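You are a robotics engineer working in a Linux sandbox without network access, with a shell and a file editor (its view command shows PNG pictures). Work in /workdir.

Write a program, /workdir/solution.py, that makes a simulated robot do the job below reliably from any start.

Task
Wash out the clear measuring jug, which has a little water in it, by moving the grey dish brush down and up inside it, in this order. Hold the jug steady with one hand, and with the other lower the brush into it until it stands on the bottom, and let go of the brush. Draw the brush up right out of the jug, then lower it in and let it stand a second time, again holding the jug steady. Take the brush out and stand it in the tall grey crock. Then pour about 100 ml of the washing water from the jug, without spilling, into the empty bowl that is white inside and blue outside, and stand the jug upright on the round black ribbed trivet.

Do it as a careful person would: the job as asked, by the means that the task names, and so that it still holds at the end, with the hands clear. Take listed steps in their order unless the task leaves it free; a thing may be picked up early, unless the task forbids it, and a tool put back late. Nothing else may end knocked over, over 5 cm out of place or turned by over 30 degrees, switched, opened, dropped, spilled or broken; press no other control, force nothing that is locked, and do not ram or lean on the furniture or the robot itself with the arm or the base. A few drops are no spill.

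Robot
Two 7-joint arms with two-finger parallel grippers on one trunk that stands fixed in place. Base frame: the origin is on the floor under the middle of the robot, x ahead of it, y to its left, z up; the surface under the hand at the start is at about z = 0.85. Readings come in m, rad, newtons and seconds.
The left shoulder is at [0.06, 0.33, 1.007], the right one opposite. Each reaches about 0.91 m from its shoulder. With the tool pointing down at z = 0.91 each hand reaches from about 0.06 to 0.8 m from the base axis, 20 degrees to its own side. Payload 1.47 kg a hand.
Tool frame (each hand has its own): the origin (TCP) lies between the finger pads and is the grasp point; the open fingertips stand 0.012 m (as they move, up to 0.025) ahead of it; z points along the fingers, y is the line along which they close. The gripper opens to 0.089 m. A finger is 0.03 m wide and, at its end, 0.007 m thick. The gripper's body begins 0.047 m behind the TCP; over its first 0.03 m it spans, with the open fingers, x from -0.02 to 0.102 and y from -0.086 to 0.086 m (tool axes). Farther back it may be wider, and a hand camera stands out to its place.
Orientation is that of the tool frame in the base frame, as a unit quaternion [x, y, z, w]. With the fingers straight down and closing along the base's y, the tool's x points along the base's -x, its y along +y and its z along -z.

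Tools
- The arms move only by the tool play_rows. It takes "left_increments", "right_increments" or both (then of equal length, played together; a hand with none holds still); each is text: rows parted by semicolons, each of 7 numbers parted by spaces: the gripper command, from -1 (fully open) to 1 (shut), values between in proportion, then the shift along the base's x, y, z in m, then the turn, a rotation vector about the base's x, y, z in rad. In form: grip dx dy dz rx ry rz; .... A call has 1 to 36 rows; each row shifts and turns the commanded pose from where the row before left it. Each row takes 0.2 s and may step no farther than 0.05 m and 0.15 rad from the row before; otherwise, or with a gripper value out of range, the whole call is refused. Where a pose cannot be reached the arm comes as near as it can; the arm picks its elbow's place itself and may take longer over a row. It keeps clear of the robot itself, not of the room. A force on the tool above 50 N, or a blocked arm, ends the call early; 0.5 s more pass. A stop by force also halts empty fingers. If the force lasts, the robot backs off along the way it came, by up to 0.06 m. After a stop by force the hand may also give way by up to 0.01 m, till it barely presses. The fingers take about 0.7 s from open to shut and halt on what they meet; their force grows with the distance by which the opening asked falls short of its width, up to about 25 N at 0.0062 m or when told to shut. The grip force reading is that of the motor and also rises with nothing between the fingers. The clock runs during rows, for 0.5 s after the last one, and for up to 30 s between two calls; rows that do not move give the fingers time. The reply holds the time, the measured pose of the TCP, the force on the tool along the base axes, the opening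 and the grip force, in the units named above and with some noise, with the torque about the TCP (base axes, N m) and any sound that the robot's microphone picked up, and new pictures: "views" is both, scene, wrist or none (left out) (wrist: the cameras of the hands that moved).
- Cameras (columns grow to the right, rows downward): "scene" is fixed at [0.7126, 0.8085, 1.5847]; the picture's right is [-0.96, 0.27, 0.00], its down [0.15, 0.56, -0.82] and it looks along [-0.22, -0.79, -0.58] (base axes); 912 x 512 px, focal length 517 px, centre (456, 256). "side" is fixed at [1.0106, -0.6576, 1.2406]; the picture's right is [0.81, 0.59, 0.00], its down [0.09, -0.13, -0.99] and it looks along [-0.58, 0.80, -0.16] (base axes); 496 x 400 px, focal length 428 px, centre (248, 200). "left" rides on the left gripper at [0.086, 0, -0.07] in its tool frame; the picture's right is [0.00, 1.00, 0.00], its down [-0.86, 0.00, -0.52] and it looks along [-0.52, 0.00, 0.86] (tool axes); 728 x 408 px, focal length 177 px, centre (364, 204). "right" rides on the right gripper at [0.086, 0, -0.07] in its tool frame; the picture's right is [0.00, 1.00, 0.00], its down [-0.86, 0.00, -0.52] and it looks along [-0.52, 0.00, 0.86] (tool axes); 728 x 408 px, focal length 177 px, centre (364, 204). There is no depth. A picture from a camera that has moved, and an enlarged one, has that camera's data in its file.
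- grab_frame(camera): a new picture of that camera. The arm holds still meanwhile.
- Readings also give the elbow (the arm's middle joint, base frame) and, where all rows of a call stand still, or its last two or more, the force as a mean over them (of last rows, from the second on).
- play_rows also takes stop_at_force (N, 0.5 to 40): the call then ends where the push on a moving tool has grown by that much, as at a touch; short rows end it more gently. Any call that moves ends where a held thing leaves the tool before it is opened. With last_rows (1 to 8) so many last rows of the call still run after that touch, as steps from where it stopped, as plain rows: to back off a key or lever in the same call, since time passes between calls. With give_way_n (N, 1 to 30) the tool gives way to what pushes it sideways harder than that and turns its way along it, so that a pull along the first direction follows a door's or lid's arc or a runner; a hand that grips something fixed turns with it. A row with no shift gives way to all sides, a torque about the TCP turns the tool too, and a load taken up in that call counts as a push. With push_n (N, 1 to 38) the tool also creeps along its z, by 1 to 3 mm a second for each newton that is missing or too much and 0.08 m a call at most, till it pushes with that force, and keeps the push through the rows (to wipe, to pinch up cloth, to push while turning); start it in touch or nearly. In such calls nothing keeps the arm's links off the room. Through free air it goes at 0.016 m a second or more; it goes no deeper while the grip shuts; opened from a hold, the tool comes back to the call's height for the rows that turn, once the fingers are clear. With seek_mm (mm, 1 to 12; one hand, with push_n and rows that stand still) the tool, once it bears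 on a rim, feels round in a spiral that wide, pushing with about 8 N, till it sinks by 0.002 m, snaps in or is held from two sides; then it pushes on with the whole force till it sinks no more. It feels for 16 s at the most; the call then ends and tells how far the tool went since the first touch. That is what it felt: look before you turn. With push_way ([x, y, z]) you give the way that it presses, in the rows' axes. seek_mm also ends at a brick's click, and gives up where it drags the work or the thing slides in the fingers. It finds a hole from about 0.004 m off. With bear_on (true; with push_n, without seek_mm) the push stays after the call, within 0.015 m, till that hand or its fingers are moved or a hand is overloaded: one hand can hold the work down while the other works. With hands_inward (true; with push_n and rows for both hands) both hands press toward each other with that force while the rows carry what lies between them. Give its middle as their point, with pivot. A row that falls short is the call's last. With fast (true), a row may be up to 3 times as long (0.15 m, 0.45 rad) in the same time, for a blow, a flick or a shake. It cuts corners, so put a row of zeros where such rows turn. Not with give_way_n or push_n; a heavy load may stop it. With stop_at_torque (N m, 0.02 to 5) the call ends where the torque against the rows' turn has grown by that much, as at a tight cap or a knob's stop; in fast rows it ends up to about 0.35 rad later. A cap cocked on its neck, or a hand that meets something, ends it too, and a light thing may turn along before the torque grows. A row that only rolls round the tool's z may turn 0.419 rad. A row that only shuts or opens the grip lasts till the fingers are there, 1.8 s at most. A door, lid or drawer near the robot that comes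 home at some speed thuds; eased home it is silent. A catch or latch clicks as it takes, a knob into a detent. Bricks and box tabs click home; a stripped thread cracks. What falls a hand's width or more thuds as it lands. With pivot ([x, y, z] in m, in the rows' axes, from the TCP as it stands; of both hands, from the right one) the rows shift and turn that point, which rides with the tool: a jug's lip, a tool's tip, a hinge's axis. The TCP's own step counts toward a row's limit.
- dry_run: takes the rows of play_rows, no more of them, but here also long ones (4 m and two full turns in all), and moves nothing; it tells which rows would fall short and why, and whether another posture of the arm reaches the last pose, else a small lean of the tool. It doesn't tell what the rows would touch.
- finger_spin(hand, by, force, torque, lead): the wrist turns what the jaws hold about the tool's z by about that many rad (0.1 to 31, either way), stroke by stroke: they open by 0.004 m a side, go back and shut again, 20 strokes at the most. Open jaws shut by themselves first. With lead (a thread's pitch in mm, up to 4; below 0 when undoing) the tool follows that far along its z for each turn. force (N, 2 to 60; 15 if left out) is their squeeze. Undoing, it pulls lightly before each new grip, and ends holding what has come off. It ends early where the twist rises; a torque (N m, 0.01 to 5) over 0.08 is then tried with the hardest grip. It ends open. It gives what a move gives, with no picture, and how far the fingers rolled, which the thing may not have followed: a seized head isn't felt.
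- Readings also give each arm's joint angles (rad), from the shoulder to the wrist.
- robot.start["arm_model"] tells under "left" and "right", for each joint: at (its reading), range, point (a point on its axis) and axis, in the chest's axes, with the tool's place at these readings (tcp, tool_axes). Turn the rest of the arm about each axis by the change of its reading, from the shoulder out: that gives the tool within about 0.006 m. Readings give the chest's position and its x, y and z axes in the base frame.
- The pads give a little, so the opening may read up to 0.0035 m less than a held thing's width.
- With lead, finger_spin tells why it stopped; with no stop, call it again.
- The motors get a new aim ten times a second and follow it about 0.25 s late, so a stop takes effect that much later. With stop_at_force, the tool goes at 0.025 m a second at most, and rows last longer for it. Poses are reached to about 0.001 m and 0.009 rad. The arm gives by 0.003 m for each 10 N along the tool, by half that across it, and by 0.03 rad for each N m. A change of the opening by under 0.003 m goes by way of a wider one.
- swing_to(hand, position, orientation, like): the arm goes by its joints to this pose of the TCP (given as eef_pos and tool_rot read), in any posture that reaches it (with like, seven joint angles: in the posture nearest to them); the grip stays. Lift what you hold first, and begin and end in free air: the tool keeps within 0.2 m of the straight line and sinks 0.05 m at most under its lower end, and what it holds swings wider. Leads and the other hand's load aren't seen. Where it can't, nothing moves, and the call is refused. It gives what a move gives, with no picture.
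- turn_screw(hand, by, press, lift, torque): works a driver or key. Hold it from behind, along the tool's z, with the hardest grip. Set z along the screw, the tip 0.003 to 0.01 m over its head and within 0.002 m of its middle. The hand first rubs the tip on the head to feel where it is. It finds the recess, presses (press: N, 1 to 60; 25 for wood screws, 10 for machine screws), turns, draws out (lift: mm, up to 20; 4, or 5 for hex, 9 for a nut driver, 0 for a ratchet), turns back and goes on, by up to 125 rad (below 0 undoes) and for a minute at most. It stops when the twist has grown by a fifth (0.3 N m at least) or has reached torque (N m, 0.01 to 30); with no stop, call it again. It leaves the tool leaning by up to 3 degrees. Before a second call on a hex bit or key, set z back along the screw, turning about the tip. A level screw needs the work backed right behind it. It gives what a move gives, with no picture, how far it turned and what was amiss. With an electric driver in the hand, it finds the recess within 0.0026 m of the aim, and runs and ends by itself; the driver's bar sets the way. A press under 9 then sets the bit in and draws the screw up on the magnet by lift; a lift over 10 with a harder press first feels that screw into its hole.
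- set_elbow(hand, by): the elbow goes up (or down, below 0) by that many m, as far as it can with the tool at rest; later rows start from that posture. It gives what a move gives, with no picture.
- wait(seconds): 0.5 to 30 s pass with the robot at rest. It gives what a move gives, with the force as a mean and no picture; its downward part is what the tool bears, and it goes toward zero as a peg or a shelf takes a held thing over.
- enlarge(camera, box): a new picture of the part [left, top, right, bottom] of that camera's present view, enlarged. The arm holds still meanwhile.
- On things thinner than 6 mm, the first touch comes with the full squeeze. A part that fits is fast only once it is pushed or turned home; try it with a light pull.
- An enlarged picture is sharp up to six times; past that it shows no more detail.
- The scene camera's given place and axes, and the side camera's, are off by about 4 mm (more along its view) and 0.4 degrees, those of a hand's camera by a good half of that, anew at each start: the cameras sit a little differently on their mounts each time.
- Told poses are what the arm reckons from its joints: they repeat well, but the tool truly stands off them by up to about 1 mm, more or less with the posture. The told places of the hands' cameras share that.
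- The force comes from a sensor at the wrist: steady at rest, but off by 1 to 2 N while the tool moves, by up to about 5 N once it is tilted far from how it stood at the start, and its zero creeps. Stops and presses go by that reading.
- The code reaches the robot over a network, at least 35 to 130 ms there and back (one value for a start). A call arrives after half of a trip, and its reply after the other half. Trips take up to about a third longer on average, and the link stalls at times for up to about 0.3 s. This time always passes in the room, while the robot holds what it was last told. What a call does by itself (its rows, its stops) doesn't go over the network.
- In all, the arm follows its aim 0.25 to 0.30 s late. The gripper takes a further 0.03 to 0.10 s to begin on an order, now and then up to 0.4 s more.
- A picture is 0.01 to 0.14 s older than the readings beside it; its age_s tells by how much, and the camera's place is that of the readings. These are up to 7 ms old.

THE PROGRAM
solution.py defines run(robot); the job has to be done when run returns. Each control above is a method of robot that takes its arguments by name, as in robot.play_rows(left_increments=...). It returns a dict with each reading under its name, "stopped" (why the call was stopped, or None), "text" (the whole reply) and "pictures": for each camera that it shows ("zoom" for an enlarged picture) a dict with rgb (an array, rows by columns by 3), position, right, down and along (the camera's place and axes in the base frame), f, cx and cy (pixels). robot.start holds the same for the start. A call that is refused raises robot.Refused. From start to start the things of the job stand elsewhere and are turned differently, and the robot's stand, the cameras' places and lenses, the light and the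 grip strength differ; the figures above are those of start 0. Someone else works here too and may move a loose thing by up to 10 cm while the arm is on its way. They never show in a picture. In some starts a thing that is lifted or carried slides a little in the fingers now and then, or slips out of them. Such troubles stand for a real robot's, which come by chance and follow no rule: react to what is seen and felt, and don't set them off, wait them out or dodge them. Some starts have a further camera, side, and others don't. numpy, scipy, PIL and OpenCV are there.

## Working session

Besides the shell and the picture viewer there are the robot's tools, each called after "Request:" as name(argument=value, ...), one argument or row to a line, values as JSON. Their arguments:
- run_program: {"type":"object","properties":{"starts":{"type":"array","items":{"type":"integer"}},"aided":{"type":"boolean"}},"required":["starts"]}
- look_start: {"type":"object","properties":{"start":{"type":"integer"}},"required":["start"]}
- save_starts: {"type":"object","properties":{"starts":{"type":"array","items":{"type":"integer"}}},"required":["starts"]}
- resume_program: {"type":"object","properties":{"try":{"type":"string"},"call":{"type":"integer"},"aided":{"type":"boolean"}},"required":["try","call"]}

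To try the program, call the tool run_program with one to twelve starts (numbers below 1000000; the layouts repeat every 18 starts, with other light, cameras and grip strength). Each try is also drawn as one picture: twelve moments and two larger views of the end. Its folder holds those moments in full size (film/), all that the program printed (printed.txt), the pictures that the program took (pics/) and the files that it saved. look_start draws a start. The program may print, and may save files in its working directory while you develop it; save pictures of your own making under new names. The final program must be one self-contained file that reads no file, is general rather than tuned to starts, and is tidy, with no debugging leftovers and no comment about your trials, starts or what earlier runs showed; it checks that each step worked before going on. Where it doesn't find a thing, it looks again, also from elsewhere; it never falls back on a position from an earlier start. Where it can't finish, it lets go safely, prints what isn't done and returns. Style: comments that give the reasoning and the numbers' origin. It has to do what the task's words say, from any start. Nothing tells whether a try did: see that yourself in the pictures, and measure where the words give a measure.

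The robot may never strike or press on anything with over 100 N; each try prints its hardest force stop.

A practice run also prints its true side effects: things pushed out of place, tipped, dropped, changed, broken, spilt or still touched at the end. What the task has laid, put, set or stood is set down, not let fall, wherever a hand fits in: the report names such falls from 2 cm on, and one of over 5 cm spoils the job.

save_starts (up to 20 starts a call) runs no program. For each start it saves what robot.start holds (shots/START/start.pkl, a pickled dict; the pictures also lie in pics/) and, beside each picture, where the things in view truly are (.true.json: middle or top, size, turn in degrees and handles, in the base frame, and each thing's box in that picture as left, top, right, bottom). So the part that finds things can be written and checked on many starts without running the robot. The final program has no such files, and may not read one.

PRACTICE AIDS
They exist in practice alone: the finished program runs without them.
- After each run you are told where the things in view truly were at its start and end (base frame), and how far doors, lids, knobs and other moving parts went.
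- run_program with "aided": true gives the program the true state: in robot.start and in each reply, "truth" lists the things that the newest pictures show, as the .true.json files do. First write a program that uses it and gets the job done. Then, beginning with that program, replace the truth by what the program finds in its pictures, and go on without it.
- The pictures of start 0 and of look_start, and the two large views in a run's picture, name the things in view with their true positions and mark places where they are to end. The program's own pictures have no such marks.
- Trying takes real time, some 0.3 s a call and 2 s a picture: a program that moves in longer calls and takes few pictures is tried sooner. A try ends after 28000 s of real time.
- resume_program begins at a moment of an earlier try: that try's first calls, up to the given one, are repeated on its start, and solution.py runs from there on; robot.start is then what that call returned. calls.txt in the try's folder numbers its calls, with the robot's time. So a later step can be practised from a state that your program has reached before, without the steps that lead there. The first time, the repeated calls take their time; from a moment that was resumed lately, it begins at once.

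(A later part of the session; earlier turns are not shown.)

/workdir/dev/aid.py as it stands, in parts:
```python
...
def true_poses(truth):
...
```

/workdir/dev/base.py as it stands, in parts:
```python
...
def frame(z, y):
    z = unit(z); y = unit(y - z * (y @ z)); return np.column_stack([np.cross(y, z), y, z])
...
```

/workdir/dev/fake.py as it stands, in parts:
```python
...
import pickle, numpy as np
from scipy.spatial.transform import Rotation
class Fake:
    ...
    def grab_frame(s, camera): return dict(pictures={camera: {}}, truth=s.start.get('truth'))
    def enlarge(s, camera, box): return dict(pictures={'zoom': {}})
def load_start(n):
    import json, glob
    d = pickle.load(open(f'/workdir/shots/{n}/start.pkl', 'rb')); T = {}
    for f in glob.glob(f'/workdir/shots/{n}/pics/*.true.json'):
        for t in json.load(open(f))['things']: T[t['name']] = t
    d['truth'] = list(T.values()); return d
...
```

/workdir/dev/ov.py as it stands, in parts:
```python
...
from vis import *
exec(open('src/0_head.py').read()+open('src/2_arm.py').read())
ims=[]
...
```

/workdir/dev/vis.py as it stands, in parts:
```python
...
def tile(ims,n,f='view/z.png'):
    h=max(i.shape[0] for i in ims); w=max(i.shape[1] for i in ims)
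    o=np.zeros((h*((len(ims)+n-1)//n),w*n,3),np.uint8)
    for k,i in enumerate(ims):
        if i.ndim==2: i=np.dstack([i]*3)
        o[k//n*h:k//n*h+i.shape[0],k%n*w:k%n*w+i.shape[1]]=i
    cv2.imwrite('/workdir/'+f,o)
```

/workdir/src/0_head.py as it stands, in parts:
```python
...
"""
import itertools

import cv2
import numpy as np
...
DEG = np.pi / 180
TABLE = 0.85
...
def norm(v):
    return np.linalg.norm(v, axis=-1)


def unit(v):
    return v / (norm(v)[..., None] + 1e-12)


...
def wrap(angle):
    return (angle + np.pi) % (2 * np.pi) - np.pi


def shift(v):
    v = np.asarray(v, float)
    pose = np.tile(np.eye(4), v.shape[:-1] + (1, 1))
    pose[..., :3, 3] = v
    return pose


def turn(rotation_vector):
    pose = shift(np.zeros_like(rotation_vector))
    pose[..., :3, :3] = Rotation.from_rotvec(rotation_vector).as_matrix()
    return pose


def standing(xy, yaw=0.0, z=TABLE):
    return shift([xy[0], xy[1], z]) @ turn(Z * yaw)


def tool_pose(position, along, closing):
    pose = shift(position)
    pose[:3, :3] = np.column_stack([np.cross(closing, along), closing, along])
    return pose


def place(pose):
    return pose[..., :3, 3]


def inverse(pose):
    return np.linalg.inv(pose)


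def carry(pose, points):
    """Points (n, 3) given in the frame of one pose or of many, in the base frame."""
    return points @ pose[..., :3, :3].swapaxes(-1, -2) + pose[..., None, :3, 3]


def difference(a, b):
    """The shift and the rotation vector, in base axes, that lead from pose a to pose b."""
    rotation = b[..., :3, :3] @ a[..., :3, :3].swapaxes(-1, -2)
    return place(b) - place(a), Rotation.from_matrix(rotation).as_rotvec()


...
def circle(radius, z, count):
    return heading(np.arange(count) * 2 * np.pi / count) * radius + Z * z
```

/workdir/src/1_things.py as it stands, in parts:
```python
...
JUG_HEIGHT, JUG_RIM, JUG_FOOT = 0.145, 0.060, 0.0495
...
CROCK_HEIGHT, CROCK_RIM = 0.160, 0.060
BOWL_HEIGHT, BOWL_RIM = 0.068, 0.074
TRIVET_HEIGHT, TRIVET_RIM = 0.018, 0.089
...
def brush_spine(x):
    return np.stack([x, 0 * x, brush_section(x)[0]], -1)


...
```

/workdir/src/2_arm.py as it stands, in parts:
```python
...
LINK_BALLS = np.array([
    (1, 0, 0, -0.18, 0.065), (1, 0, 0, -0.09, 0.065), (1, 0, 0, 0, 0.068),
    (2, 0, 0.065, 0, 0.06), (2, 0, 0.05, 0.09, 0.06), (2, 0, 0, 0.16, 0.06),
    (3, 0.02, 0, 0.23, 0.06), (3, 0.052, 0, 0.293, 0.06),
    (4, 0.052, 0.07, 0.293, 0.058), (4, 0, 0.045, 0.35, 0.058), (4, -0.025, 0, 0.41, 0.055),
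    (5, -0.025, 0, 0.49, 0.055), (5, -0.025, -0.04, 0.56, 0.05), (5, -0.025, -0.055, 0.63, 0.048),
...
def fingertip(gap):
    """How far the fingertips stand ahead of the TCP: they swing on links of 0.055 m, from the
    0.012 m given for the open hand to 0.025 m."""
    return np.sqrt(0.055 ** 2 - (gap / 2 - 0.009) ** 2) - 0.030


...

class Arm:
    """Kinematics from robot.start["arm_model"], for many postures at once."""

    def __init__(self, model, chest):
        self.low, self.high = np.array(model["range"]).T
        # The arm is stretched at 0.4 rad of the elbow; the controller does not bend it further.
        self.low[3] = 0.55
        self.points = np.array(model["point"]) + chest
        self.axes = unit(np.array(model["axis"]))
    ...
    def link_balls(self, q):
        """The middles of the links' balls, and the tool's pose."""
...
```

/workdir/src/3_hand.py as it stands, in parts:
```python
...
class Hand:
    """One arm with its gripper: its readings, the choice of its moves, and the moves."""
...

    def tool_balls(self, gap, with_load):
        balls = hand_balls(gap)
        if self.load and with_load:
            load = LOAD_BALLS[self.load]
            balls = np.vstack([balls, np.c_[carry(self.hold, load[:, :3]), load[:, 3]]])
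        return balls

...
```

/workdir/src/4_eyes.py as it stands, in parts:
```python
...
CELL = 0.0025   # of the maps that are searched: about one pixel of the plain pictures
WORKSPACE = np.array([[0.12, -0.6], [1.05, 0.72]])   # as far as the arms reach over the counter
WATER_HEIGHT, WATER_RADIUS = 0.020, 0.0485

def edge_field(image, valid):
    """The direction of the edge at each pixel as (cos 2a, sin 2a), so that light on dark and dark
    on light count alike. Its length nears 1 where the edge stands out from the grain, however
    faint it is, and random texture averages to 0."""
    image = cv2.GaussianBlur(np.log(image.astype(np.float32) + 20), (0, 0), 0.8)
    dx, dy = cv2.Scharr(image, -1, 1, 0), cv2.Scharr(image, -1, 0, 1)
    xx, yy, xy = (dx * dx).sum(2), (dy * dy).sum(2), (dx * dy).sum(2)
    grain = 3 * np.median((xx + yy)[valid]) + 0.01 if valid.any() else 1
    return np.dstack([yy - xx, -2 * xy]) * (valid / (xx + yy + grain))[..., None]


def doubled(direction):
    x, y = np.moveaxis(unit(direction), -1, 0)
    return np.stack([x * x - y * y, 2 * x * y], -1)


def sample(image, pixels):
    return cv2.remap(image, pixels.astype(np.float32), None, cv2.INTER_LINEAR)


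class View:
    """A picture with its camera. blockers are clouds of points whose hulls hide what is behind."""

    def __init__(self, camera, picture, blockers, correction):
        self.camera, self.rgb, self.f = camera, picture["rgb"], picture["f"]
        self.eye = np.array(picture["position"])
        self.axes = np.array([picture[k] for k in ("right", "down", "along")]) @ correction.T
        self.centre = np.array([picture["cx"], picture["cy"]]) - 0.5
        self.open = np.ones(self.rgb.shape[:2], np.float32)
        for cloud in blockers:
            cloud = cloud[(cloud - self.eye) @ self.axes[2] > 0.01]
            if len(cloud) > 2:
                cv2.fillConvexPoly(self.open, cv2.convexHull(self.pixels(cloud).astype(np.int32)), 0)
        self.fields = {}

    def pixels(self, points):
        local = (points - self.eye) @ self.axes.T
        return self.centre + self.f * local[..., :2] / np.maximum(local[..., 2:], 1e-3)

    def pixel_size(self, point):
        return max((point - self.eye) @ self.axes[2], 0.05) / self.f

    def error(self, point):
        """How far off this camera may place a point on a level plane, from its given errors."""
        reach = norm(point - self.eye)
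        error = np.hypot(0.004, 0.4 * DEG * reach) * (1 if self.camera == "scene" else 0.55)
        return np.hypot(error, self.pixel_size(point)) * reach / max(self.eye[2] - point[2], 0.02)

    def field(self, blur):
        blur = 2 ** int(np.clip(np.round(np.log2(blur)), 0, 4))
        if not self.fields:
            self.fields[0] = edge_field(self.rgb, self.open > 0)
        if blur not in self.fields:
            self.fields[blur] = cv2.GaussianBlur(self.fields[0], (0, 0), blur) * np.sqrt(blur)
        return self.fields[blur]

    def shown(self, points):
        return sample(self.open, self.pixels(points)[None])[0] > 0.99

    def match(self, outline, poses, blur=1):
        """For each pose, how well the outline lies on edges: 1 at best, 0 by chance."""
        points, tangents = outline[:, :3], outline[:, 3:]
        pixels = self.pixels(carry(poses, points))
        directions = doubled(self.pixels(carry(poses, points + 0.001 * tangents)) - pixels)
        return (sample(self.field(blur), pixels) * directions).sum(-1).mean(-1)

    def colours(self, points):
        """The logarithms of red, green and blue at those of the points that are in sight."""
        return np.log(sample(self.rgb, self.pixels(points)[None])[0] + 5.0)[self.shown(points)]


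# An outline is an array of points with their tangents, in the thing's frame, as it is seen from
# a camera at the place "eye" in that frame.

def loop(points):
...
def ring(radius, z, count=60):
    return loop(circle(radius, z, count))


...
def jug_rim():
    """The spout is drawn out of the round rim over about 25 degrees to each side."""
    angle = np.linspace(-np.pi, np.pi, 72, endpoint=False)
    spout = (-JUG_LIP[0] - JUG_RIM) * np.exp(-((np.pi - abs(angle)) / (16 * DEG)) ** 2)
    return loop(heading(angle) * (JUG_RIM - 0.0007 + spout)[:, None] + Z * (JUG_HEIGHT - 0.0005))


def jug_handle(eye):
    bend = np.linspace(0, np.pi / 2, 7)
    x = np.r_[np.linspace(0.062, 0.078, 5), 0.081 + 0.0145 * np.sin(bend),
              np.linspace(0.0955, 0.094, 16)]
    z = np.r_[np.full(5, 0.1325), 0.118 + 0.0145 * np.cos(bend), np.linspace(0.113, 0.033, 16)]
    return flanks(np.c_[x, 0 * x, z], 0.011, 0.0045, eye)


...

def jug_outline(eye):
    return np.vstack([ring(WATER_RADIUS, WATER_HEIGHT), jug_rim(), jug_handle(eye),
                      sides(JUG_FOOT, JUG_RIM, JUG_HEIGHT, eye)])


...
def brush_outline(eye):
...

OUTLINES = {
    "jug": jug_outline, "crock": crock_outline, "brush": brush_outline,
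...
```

View /workdir/view/z.png

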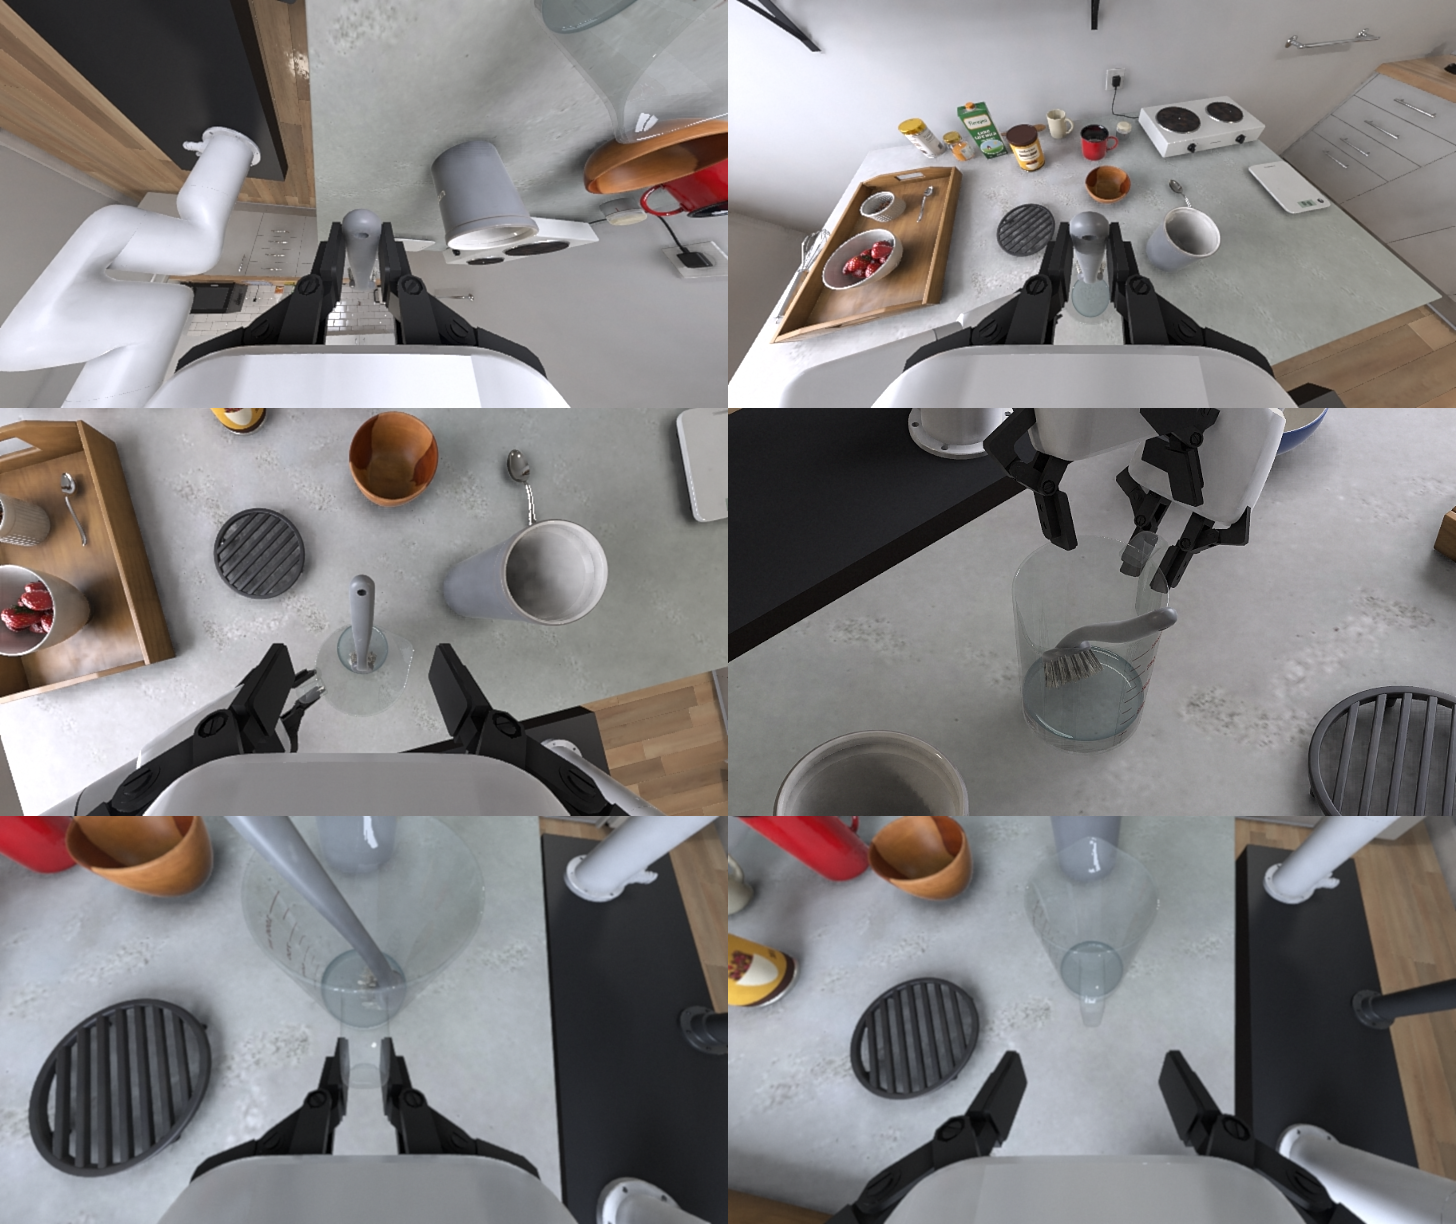

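```bash
cd /workdir; python3 - <<'E'
s=open('src/4_eyes.py').read()
a=s.index('class View:'); b=s.index('# An outline is an array')
s=s[:a]+'''class View:
    """A picture with its camera, whose pose has the picture's right, down and along as axes."""

    def __init__(self, camera, picture, pose):
        self.camera, self.rgb, self.f = camera, picture["rgb"], picture["f"]
        self.eye, self.axes = place(pose), pose[:3, :3]
        self.centre = np.array([picture["cx"], picture["cy"]]) - 0.5
        self.open = np.ones(self.rgb.shape[:2], np.float32)
        self.fields = {}

    def depth(self, points):
        return (points - self.eye) @ self.axes[:, 2]

    def pixels(self, points):
        local = (points - self.eye) @ self.axes
        return self.centre + self.f * local[..., :2] / np.maximum(local[..., 2:], 1e-3)

    def pixel_size(self, point):
        return max(self.depth(point), 0.05) / self.f

    def error(self, point):
        """How far beside a point this camera may see it, from the errors given for its mount."""
        error = np.hypot(0.004, 0.4 * DEG * norm(point - self.eye))
        return error if self.camera == "scene" else 0.55 * error

    def block(self, cloud):
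        """Mark what lies behind the hull of these points as hidden."""
        cloud = cloud[self.depth(cloud) > 0.005]
        if len(cloud) > 2:
            cv2.fillConvexPoly(self.open, cv2.convexHull(self.pixels(cloud).astype(np.int32)), 0)

    def shown(self, points):
        return sample(self.open, self.pixels(points)[None])[0] > 0.99

    def outline(self, shape, pose):
        return shape(carry(inverse(pose), self.eye[None])[0])

    def sight(self, shape, pose):
        """The part of an outline that is in sight."""
        return self.shown(carry(pose, self.outline(shape, pose)[:, :3])).mean()

    def field(self, blur):
        blur = 2 ** int(np.clip(np.round(np.log2(blur)), 0, 4))
        if not self.fields:
            self.fields[0] = edge_field(self.rgb, self.open > 0)
        if blur not in self.fields:
            self.fields[blur] = cv2.GaussianBlur(self.fields[0], (0, 0), blur) * np.sqrt(blur)
        return self.fields[blur]

    def match(self, shape, poses, blur):
        """For each of several like poses, how well the outline lies on edges that are blurred by
        that many m: 1 at best, 0 by chance."""
        points, tangents = np.hsplit(self.outline(shape, poses[0]), 2)
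        pixels = self.pixels(carry(poses, points))
        directions = doubled(self.pixels(carry(poses, points + 0.001 * tangents)) - pixels)
        field = self.field(blur / self.pixel_size(carry(poses[0], points).mean(0)))
        return (sample(field, pixels) * directions).sum(-1).mean(-1)

    def colours(self, points):
        """The logarithms of red, green and blue at those of the points that are in sight."""
        return np.log(sample(self.rgb, self.pixels(points)[None])[0] + 5.0)[self.shown(points)]


'''+s[b:]
s=s.replace('''# An outline is an array of points with their tangents, in the thing's frame, as it is seen from
# a camera at the place "eye" in that frame.
''','''# A shape is a function that gives a thing's outline (points with their tangents, in the thing's
# frame) as it is seen from a camera at the place "eye" in that frame.
''').replace('WATER_HEIGHT, WATER_RADIUS = 0.020','WATER_HEIGHT, WATER_RADIUS = 0.021')
s=s[:s.index('OUTLINES = {')]+'''def bowl_outline(eye):
    return ring(BOWL_RIM - 0.001, BOWL_HEIGHT - 0.001)


def trivet_outline(eye):
    return np.vstack([ring(TRIVET_RIM, TRIVET_HEIGHT - 0.003),
                      ring(TRIVET_RIM - 0.009, TRIVET_HEIGHT, 30)])


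def disc(radius, z):
    return np.vstack([circle(radius * part, z, 24) for part in (0.25, 0.5, 0.75, 1)])


# How each thing looks. patterns: the nearly level parts of its outline, by which it is searched
# for. least: the match that it has to reach, about half of that of a clear picture. inside: where
# its tint is taken. tints: the bounds of its brightness, redness and blueness (see tint).
Looks = namedtuple("Looks", "shape patterns least inside tints")
LOOKS = {
    "jug": Looks(jug_outline, [ring(WATER_RADIUS, WATER_HEIGHT, 120), ring(JUG_RIM, JUG_HEIGHT, 120)],
                 0.2, disc(0.04, WATER_HEIGHT), [(-0.6, 0.05), (-0.12, -0.01), (-0.06, 0.07)]),
    "crock": Looks(crock_outline, [ring(CROCK_RIM - 0.001, CROCK_HEIGHT, 120)],
                   0.33, disc(0.055, CROCK_HEIGHT), [(-1.1, 0.5), (-0.03, 0.08), (-0.1, 0.05)]),
    "bowl": Looks(bowl_outline, [ring(BOWL_RIM - 0.001, BOWL_HEIGHT, 120)],
                  0.45, disc(0.06, BOWL_HEIGHT), [(-0.7, 0.4), (-0.06, 0.12), (-0.17, 0.02)]),
    "trivet": Looks(trivet_outline, [ring(TRIVET_RIM, TRIVET_HEIGHT - 0.003, 120)],
                    0.38, disc(0.08, TRIVET_HEIGHT), [(-1.6, -0.5), (-0.07, 0.07), (-0.06, 0.1)]),
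    "brush": Looks(brush_outline, [brush_outline(Z)], 0.3, brush_spine(np.linspace(-0.1, 0.1, 40)),
                   [(-0.8, 0.2), (-0.06, 0.05), (-0.03, 0.13)])}


def tint(view, pose, inside):
    """Brightness, redness and blueness of a thing, as logarithms of the ratio to the counter
    round it, so that the light and the camera's colour cast cancel."""
    own = view.colours(carry(pose, inside))
    around = view.colours(carry(standing(place(pose)), disc(0.22, 0)[24:]))
    if min(len(own), len(around)) < 8:
        return None
    # The counter is the greyer half of what lies round the thing.
    colourful = np.ptp(around, axis=1)
    red, green, blue = (own - np.median(around[colourful <= np.median(colourful)], 0)).mean(0)
    return green, red - green, blue - green


def candidates(name, patterns, views, box, count):
    """The likeliest poses of a thing on the counter within a box. Each picture is laid flat on
    the plane of each pattern, where the pattern has the same shape wherever the thing stands."""
    reach = int(0.135 / CELL)
    xs, ys = (np.arange(low - reach * CELL, high + reach * CELL, CELL) for low, high in box.T)
    grid = np.dstack([*np.meshgrid(xs, ys), np.zeros((len(ys), len(xs)))])
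    yaws = np.arange(0, 360, 4) * DEG if name == "brush" else [0.0]
    votes = np.zeros((len(yaws), len(ys) - 2 * reach, len(xs) - 2 * reach), np.float32)
    for view, pattern in itertools.product(views, patterns):
        pixels = view.pixels(grid + Z * (TABLE + pattern[:, 2].mean()))
        shrink = CELL / view.pixel_size(np.r_[box.mean(0), TABLE])
        flat = sample(cv2.GaussianBlur(view.rgb, (0, 0), min(0.3 * shrink, 2)), pixels)
        valid = cv2.erode(sample(view.open, pixels), np.ones((5, 5))) > 0.99
        if not valid.any():
            continue
        field = edge_field(flat, valid)
        if name == "brush":
            # It is grey on grey. Without this, any long edge of wood or metal would outvote it.
            colour = np.log(cv2.blur(flat, (3, 3)) + np.float32(5))
            colour -= np.median(colour[valid], 0)
            strange = (np.ptp(colour, axis=2) > 0.25) | (abs(colour[..., 1]) > 1)
            field[cv2.dilate(np.uint8(strange & valid), np.ones((7, 7))) > 0] = 0
        field = cv2.GaussianBlur(field, (0, 0), 0.7)
        # Each camera's votes are spread by its error, so that those of several cameras meet.
        spread = np.ones((9, 9) if view.camera == "scene" else (5, 5))
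        for k, yaw in enumerate(yaws):
            spin = turn(Z * yaw)[:2, :3].T
            column, row = np.round(pattern[:, :3] @ spin / CELL).astype(int).T
            wide, high = abs(column).max(), abs(row).max()
            kernel = np.zeros((2 * high + 1, 2 * wide + 1, 2), np.float32)
            np.add.at(kernel, (row + high, column + wide), doubled(pattern[:, 3:] @ spin))
            part = field[reach - high:high - reach, reach - wide:wide - reach]
            vote = cv2.matchTemplate(part, kernel / len(pattern), cv2.TM_CCORR)
            votes[k] += cv2.dilate(vote, spread) + 0.1 * vote
    best, grid, poses = votes.max(0), grid[reach:-reach, reach:-reach], []
    for _ in range(count):
        row, column = np.unravel_index(best.argmax(), best.shape)
        poses.append(standing(grid[row, column], yaws[votes[:, row, column].argmax()]))
        best[norm(grid - grid[row, column]) < 0.04] = -np.inf
    return poses


class Guess:
    """A pose with the doubt about it: three shifts, and three turns about pivot, in its frame."""

    def __init__(self, pose, doubt, pivot=(0, 0, 0)):
        self.pose, self.doubt, self.pivot = pose, np.array(doubt, float), np.array(pivot)
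        self.free = np.flatnonzero(self.doubt)

    def poses(self, draws):
        change = np.zeros((len(draws), 6))
        change[:, self.free] = draws * self.doubt[self.free]
        return (self.pose @ shift(self.pivot + change[:, :3]) @ turn(change[:, 3:])
                @ shift(-self.pivot))

    def fit(self, view, shape):
        """The pose in which the outline matches one picture best, and that match. Random poses
        are drawn ever closer round the best ones, on edges that are blurred ever less."""
        random = np.random.default_rng(0)
        mean, scatter = np.zeros(len(self.free)), np.eye(len(self.free))
        for blur in np.geomspace(0.5 * max(self.doubt[:3]), 0.0004, 8 + len(self.free)):
            draws = random.multivariate_normal(mean, scatter, 60 * len(self.free))
            draws[0] = mean
            poses = self.poses(draws)
            scores = view.match(shape, poses, blur)
            # What the picture leaves open stays where it was expected.
            order = np.argsort(0.003 * norm(draws) ** 2 - scores)
            best = draws[order[:len(order) // 8]]
            mean, scatter = best.mean(0), 0.8 * np.cov(best.T) + 0.25 * scatter
        return poses[order[0]], scores[order[0]]

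    def fuse(self, shape, sightings):
        """The pose that agrees best with those fitted to several pictures. A camera's error
        shifts the whole outline, but leaves its form true to about 1.5 mm."""
        seen = []
        for view, pose in sightings:
            points = view.outline(shape, pose)[:, :3]
            points = points[view.shown(carry(pose, points))]
            seen.append((view, points, carry(pose, points)))

        def misses(draw):
            pose, parts = self.poses(draw[None])[0], [0.3 * draw]
            for view, points, found in seen:
                miss = view.pixels(carry(pose, points)) - view.pixels(found)
                miss *= view.depth(found)[:, None] / view.f
                parts += [miss.mean(0) / view.error(place(pose)),
                          (miss - miss.mean(0)).ravel() / 0.0015 / np.sqrt(len(miss))]
            return np.concatenate(parts)

        return self.poses(least_squares(misses, np.zeros(len(self.free))).x[None])[0]


class Eyes:
    """Takes the pictures and finds the things in them. The side camera is not always there and
    looks too flat over the counter to place things, so it is not used."""

    def __init__(self, robot, hands, things):
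        self.robot, self.things = robot, things
        self.hands = {hand.name: hand for hand in hands}
        self.plain = {name: robot.start["pictures"][name] for name in ("scene", *self.hands)}
        self.mounts = {}
        for camera, picture in self.plain.items():
            pose = tool_pose(*(np.array(picture[k]) for k in ("position", "along", "down")))
            self.mounts[camera] = inverse(self.carrier(camera)) @ pose

    def carrier(self, camera):
        return self.hands[camera].pose if camera in self.hands else np.eye(4)

    def view(self, camera, picture, target):
        """The picture, with all marked as hidden that the arms and the crock put before target."""
        view = View(camera, picture, self.carrier(camera) @ self.mounts[camera])
        clouds = [cloud for hand in self.hands.values() for cloud in hand.hulls()]
        if "crock" in self.things and norm(place(self.things["crock"])[:2] - target[:2]) > 0.07:
            clouds.append(carry(self.things["crock"], np.vstack(
                [circle(CROCK_RIM + 0.003, z, 16) for z in (0, CROCK_HEIGHT)])))
        for cloud in clouds:
            if 0.04 < norm(cloud.mean(0) - view.eye) < norm(target - view.eye) + 0.1:
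                view.block(cloud)
        return view

    def close_up(self, camera, target, radius):
        blank = View(camera, self.plain[camera], self.carrier(camera) @ self.mounts[camera])
        size = np.array(blank.open.shape[::-1])
        zoom = np.clip(size[1] * blank.pixel_size(target) / (2 * radius), 1, 6)
        if zoom < 1.2:
            picture = self.robot.grab_frame(camera=camera)["pictures"][camera]
        else:
            corner = np.clip(blank.pixels(target) - size / zoom / 2, 0, size - size / zoom)
            box = np.r_[corner, corner + size / zoom].astype(int).tolist()
            picture = self.robot.enlarge(camera=camera, box=box)["pictures"]["zoom"]
        return self.view(camera, picture, target)

    def close_ups(self, shape, pose, radius=0.19):
        """New pictures, of about 1 mm a pixel, from the cameras that have the place in sight."""
        target = carry(pose, shape(Z)[:, :3]).mean(0)
        blanks = [self.view(camera, picture, target) for camera, picture in self.plain.items()]
        return [self.close_up(blank.camera, target, radius) for blank in blanks
                if blank.sight(shape, pose) > IN_SIGHT]

    @staticmethod
    def judge(views, shape, guess, least):
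        """Fit a guess to each picture. Gives the match of what is in sight, the pose, and the
        pictures that bear it out, each with its own pose."""
        fits = [(view, *guess.fit(view, shape)) for view in views
                if view.sight(shape, guess.pose) > IN_SIGHT]
        sights = [max(view.sight(shape, pose), IN_SIGHT) for view, pose, _ in fits]
        sightings = [(view, pose) for (view, pose, score), sight in zip(fits, sights)
                     if score > least * sight]
        if not sightings:
            return 0, guess.pose, []
        # A scrap of an outline matches anywhere: the added 0.1 asks more of it.
        return (sum(score for _, _, score in fits) / (sum(sights) + 0.1),
                guess.fuse(shape, sightings), sightings)

    def search(self, name, views, box, count):
        """The pose of a thing that stands or lies on the counter within a box, or None."""
        looks, best = LOOKS[name], (LOOKS[name].least, None, [])
        for pose in candidates(name, looks.patterns, views, box, count):
            tints = [t for t in (tint(view, pose, looks.inside) for view in views) if t]
            low, high = np.transpose(looks.tints)
            if not tints or np.mean([((low < t) & (t < high)).all() for t in tints]) < 0.5:
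                continue
            if name == "jug":
                turns = self.handle_turns(views, pose)
            else:
                turns = [0, np.pi] if name == "brush" else [0]
            for angle in turns:
                doubt = [0.012 if name == "brush" else 0.007, 0.007, 0, 0, 0, 0.06 * (len(turns) > 1)]
                found = self.judge(views, looks.shape, Guess(pose @ turn(Z * angle), doubt),
                                   looks.least)
                best = max(best, found, key=lambda item: item[0])
        self.last = best
        self.aim_scene_camera(*best[1:])
        return best[1]

    @staticmethod
    def handle_turns(views, pose):
        """The two likeliest directions of the handle of a jug whose body stands at this pose."""
        angles = np.arange(0, 360, 3) * DEG
        votes = np.zeros(len(angles))
        for view in views:
            body = Guess(pose, [0.007, 0.007, 0.002, 0, 0, 0]).fit(view, jug_body)[0]
            votes += [view.match(jug_marks, [body @ turn(Z * angle)] * np.ones(1), 0.001)[0]
                      for angle in angles]
        first = angles[votes.argmax()]
        votes[abs(wrap(angles - first)) < 10 * DEG] = -np.inf
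        return first, angles[votes.argmax()]

    def aim_scene_camera(self, pose, sightings):
        """The hands' cameras are nearer and truer: turn the scene camera to agree with them."""
        if len(sightings) > 1 and sightings[0][0].camera == "scene":
            view, own = sightings[0]
            skew = np.cross(unit(place(own) - view.eye), unit(place(pose) - view.eye))
            self.mounts["scene"] = shift(view.eye) @ turn(0.8 * skew)
            self.mounts["scene"][:3, :3] = self.mounts["scene"][:3, :3] @ view.axes
'''
s=s.replace('''def jug_outline(eye):
    return np.vstack([ring(WATER_RADIUS, WATER_HEIGHT), jug_rim(), jug_handle(eye),
''','''def jug_marks(eye):
    return np.vstack([jug_rim(), jug_handle(eye)])


def jug_outline(eye):
    return np.vstack([ring(WATER_RADIUS, WATER_HEIGHT), jug_marks(eye),
''').replace('WATER_HEIGHT, WATER_RADIUS =','IN_SIGHT = 0.4  # the least part of an outline by which a thing is judged\nWATER_HEIGHT, WATER_RADIUS =')
s=s.replace("return np.dstack([yy - xx, -2 * xy]) * (valid / (xx + yy + grain))[..., None]","return np.dstack([yy - xx, -2 * xy]) * np.float32(valid / (xx + yy + grain))[..., None]")
open('src/4_eyes.py','w').write(s)

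s=open('src/2_arm.py').read()
s=s.replace('''class Arm:''','''def hand_hulls(gap):
    """The corners of fingers, knuckles, body and camera: closer than the balls, for what they
    hide in the pictures."""
    tip, half = fingertip(gap), gap / 2
    finger = [(half, tip + 0.002), (half + 0.01, tip + 0.002), (half, tip - 0.042),
              (half + 0.022, tip - 0.042)]
    knuckle = [(half + 0.004, tip - 0.036), (half + 0.02, tip - 0.036), (half + 0.04, tip - 0.055),
               (half + 0.04, tip - 0.07), (0.045, -0.1), (0.012, -0.08)]
    hulls = [[(x, side * y, z) for y, z in part for x in (-0.017, 0.017)]
             for part in (finger, knuckle) for side in (-1, 1)]
    hulls.append([(x, side * y, z) for y, z in ((0.03, -0.05), (0.055, -0.08), (0.055, -0.17))
                  for x in (-0.039, 0.039) for side in (-1, 1)])
    hulls.append(list(itertools.product((0.06, 0.105), (-0.02, 0.02), (-0.1, -0.055))))
    return [np.array(hull) for hull in hulls]


class Arm:''')
open('src/2_arm.py','w').write(s)
s=open('src/3_hand.py').read()
s=s.replace('''    def tool_balls(self''','''    def hulls(self):
        """Clouds of points whose hulls make up the arm as it stands."""
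        globe = np.vstack([circle(np.cos(a), np.sin(a), 10) for a in np.linspace(-1.3, 1.3, 6)])
        links = zip(self.arm.link_balls(self.q)[0], LINK_BALLS[:, 4])
        return ([middle + globe * radius for middle, radius in links]
                + [carry(self.pose, hull) for hull in hand_hulls(self.gap)])

    def tool_balls(self''')
open('src/3_hand.py','w').write(s)
s=open('src/0_head.py').read()
s=s.replace('import itertools\n','import itertools\nfrom collections import namedtuple\n').replace('from scipy.spatial','from scipy.optimize import least_squares\nfrom scipy.spatial')
open('src/0_head.py','w').write(s)
E
cat > dev/lib.py <<'E'
import sys,time,glob; sys.path.insert(0,'/workdir/dev')
from fake import load_start
from vis import tile
for f in sorted(glob.glob('/workdir/src/[0-9]*.py'))+['/workdir/dev/aid.py']: exec(compile(open(f).read(),f,'exec'))
class Stub:
    def __init__(s,d): s.start=d
def eyes_of(d):
    things={}; H=[Hand(None,h,d,things) for h in('left','right')]; H[0].other,H[1].other=H[::-1]
    return Eyes(Stub(d),H,things)
def draw(v,items,scale=1):
    im=cv2.resize((v.rgb[:,:,::-1]*(0.6+0.4*v.open[...,None])).astype('u1'),None,fx=scale,fy=scale,interpolation=cv2.INTER_CUBIC)
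    for shape,pose,col in items:
        for q in v.pixels(carry(pose,v.outline(shape,pose)[:,:3])): cv2.circle(im,tuple(np.clip((q+.5)*scale,-9999,9999).astype(int).tolist()),1,col,-1)
    return im
E
cat > dev/v2.py <<'E'
from lib import *
for s in range(int(sys.argv[1]),int(sys.argv[2])):
    d=load_start(s); T=true_poses(d['truth']); e=eyes_of(d); t=time.time(); line=''
    V=[e.view(c,p,np.r_[WORKSPACE.mean(0),TABLE]) for c,p in e.plain.items()]
    for n in('crock','bowl','trivet','jug','brush'):
        p=e.search(n,V,WORKSPACE,5)
        if p is None: line+=f' {n}: NONE'; continue
        dp,dr=difference(T[n],p); bad=norm(dp)>.015 or (n in('jug','brush') and norm(dr)>8*DEG)
        line+=f' {n}: {e.last[0]:.2f} {len(e.last[2])} {norm(dp)*1000:.0f}'+(f' {dr[2]/DEG:.0f}' if n in('jug','brush') else '')+' BAD'*int(bad)
    print(s,line,'%.1f'%(time.time()-t),flush=True)
E
export OMP_NUM_THREADS=1; cd dev; (python3 v2.py 0 19 > /tmp/o1 2>&1 & python3 v2.py 19 38 >/tmp/o2 2>&1; wait); cat /tmp/o1 /tmp/o2
```

```text
0  crock: 0.58 3 2 bowl: 0.77 3 1 trivet: 0.63 2 3 jug: 0.45 3 1 -2 brush: 0.58 3 5 -0 7.5
1  crock: 0.56 3 2 bowl: 0.80 3 1 trivet: 0.66 3 6 jug: 0.38 3 3 0 brush: 0.56 3 525 91 BAD 7.9
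2  crock: 0.65 2 7 bowl: 0.69 3 8 trivet: 0.72 2 3 jug: 0.45 3 5 -0 brush: 0.58 3 624 -64 BAD 8.0
3  crock: 0.61 2 6 bowl: 0.74 3 2 trivet: 0.68 3 11 jug: 0.44 3 4 0 brush: 0.55 3 20 0 BAD 7.8
4  crock: 0.63 2 3 bowl: 0.76 3 6 trivet: 0.68 2 6 jug: 0.43 3 4 0 brush: 0.55 3 717 -161 BAD 7.5
5  crock: 0.61 2 2 bowl: 0.79 3 2 trivet: 0.69 2 7 jug: 0.48 3 3 -1 brush: 0.61 3 481 -111 BAD 7.8
6  crock: 0.64 3 2 bowl: 0.79 3 4 trivet: 0.68 2 2 jug: 0.47 3 2 0 brush: 0.62 3 706 105 BAD 7.6
7  crock: 0.53 3 5 bowl: 0.78 3 1 trivet: 0.63 2 9 jug: 0.44 3 3 -0 brush: 0.55 3 7 -0 7.4
8  crock: 0.61 3 3 bowl: 0.78 3 3 trivet: 0.70 2 5 jug: 0.46 3 6 1 brush: 0.61 3 3 -0 8.4
9  crock: 0.61 3 3 bowl: 0.81 3 1 trivet: 0.69 2 1 jug: 0.50 3 1 0 brush: 0.61 3 687 74 BAD 7.8
10  crock: 0.58 2 1 bowl: 0.78 3 2 trivet: 0.66 3 4 jug: 0.36 3 1 0 brush: 0.54 2 697 63 BAD 7.7
11  crock: 0.60 3 4 bowl: 0.83 3 4 trivet: 0.69 2 6 jug: 0.47 3 3 0 brush: 0.58 3 1 2 7.9
12  crock: 0.63 2 6 bowl: 0.71 3 7 trivet: 0.71 2 7 jug: 0.37 3 5 2 brush: 0.57 3 21 0 BAD 7.8
13  crock: 0.58 3 2 bowl: 0.78 3 4 trivet: 0.69 2 1 jug: 0.49 3 1 -1 brush: 0.62 3 508 -179 BAD 7.8
14  crock: 0.56 3 3 bowl: 0.78 3 5 trivet: 0.66 3 2 jug: 0.47 3 3 1 brush: 0.49 3 3 -0 8.6
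15  crock: 0.55 3 1 bowl: 0.77 3 3 trivet: 0.65 3 7 jug: 0.45 3 1 0 brush: 0.49 3 10 -2 8.0
16  crock: 0.59 3 3 bowl: 0.78 3 2 trivet: 0.68 3 5 jug: 0.43 3 3 3 brush: 0.65 3 566 88 BAD 7.5
17  crock: 0.56 2 3 bowl: 0.78 3 4 trivet: 0.67 2 5 jug: 0.43 3 4 -1 brush: 0.53 2 616 -100 BAD 7.8
18  crock: 0.59 3 2 bowl: 0.77 3 3 trivet: 0.66 2 3 jug: 0.44 3 3 -1 brush: 0.60 3 5 -0 7.4
19  crock: 0.60 3 4 bowl: 0.84 3 5 trivet: 0.68 3 4 jug: 0.46 3 4 -1 brush: 0.61 3 524 90 BAD 8.0
20  crock: 0.62 3 5 bowl: 0.71 3 4 trivet: 0.72 3 8 jug: 0.42 3 3 -1 brush: 0.60 3 622 105 BAD 7.9
21  crock: 0.61 3 4 bowl: 0.77 3 1 trivet: 0.68 3 5 jug: 0.42 3 3 0 brush: 0.54 3 765 170 BAD 8.5
22  crock: 0.56 2 7 bowl: 0.77 3 4 trivet: 0.70 3 13 jug: 0.40 3 4 -0 brush: 0.64 3 462 13 BAD 8.0
23  crock: 0.60 2 2 bowl: 0.81 3 4 trivet: 0.66 2 4 jug: 0.47 3 3 -1 brush: 0.61 3 498 -112 BAD 7.8
24  crock: 0.57 3 2 bowl: 0.79 3 3 trivet: 0.70 2 3 jug: 0.43 3 2 0 brush: 0.59 3 4 -0 7.7
25  crock: 0.60 3 2 bowl: 0.77 3 1 trivet: 0.66 2 6 jug: 0.52 3 2 0 brush: 0.63 3 662 -100 BAD 7.3
26  crock: 0.58 3 3 bowl: 0.80 3 5 trivet: 0.67 2 5 jug: 0.38 3 8 1 brush: 0.61 2 683 -99 BAD 7.3
27  crock: 0.56 3 2 bowl: 0.79 3 5 trivet: 0.66 2 4 jug: 0.44 3 2 -1 brush: 0.60 3 545 -114 BAD 7.5
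28  crock: 0.62 2 4 bowl: 0.76 3 3 trivet: 0.71 3 3 jug: 0.46 3 251 -11 BAD brush: 0.57 3 746 -118 BAD 8.8
29  crock: 0.61 3 3 bowl: 0.81 3 5 trivet: 0.66 2 5 jug: 0.44 3 3 -0 brush: 0.55 3 5 0 8.5
30  crock: 0.58 2 1 bowl: 0.73 3 3 trivet: 0.72 2 3 jug: 0.39 3 2 -0 brush: 0.64 3 658 -111 BAD 7.7
31  crock: 0.56 3 1 bowl: 0.80 3 2 trivet: 0.69 3 8 jug: 0.44 3 1 1 brush: 0.58 3 506 -179 BAD 7.8
32  crock: 0.57 3 5 bowl: 0.78 3 5 trivet: 0.67 3 7 jug: 0.48 3 4 1 brush: 0.53 3 9 -0 7.8
33  crock: 0.61 3 2 bowl: 0.78 3 3 trivet: 0.72 3 3 jug: 0.46 3 3 -1 brush: 0.63 3 528 -115 BAD 8.1
34  crock: 0.64 3 2 bowl: 0.80 3 2 trivet: 0.70 2 4 jug: 0.48 3 2 0 brush: 0.62 3 4 -0 7.9
35  crock: 0.58 2 4 bowl: 0.75 3 2 trivet: 0.63 3 5 jug: 0.40 3 6 0 brush: 0.57 3 606 -90 BAD 7.2
36  crock: 0.57 2 4 bowl: 0.80 3 1 trivet: 0.67 2 2 jug: 0.41 3 1 -1 brush: 0.59 3 5 -1 8.1
37  crock: 0.54 3 3 bowl: 0.81 3 5 trivet: 0.68 3 1 jug: 0.44 3 4 -0 brush: 0.54 2 491 -79 BAD 7.4
```

```bash
cd /workdir/dev; export OMP_NUM_THREADS=1; cat > /tmp/b.py <<'E'
import sys; sys.path.insert(0,'/workdir/dev')
from lib import *
ims=[]
for s,n in((3,'brush'),(12,'brush'),(15,'brush'),(4,'brush'),(28,'jug')):
    d=load_start(s); T=true_poses(d['truth']); e=eyes_of(d)
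    V=[e.view(c,p,np.r_[WORKSPACE.mean(0),TABLE]) for c,p in e.plain.items()]
    p=e.search(n,V,WORKSPACE,5); S={v.camera:q for v,q in e.last[2]}
    for v in V:
        im=draw(v,[(LOOKS[n].shape,T[n],(0,255,0))]+([(LOOKS[n].shape,S[v.camera],(0,0,255))] if v.camera in S else []),4)
        c=(v.pixels(place(p)+Z*(.02 if n=='brush' else .07))*4).astype(int); im=np.pad(im,((300,300),(300,300),(0,0)))
        ims.append(im[c[1]+120:c[1]+480,c[0]+20:c[0]+580])
tile(ims,3)
E
python3 /tmp/b.py
```

```text
(no output)
```

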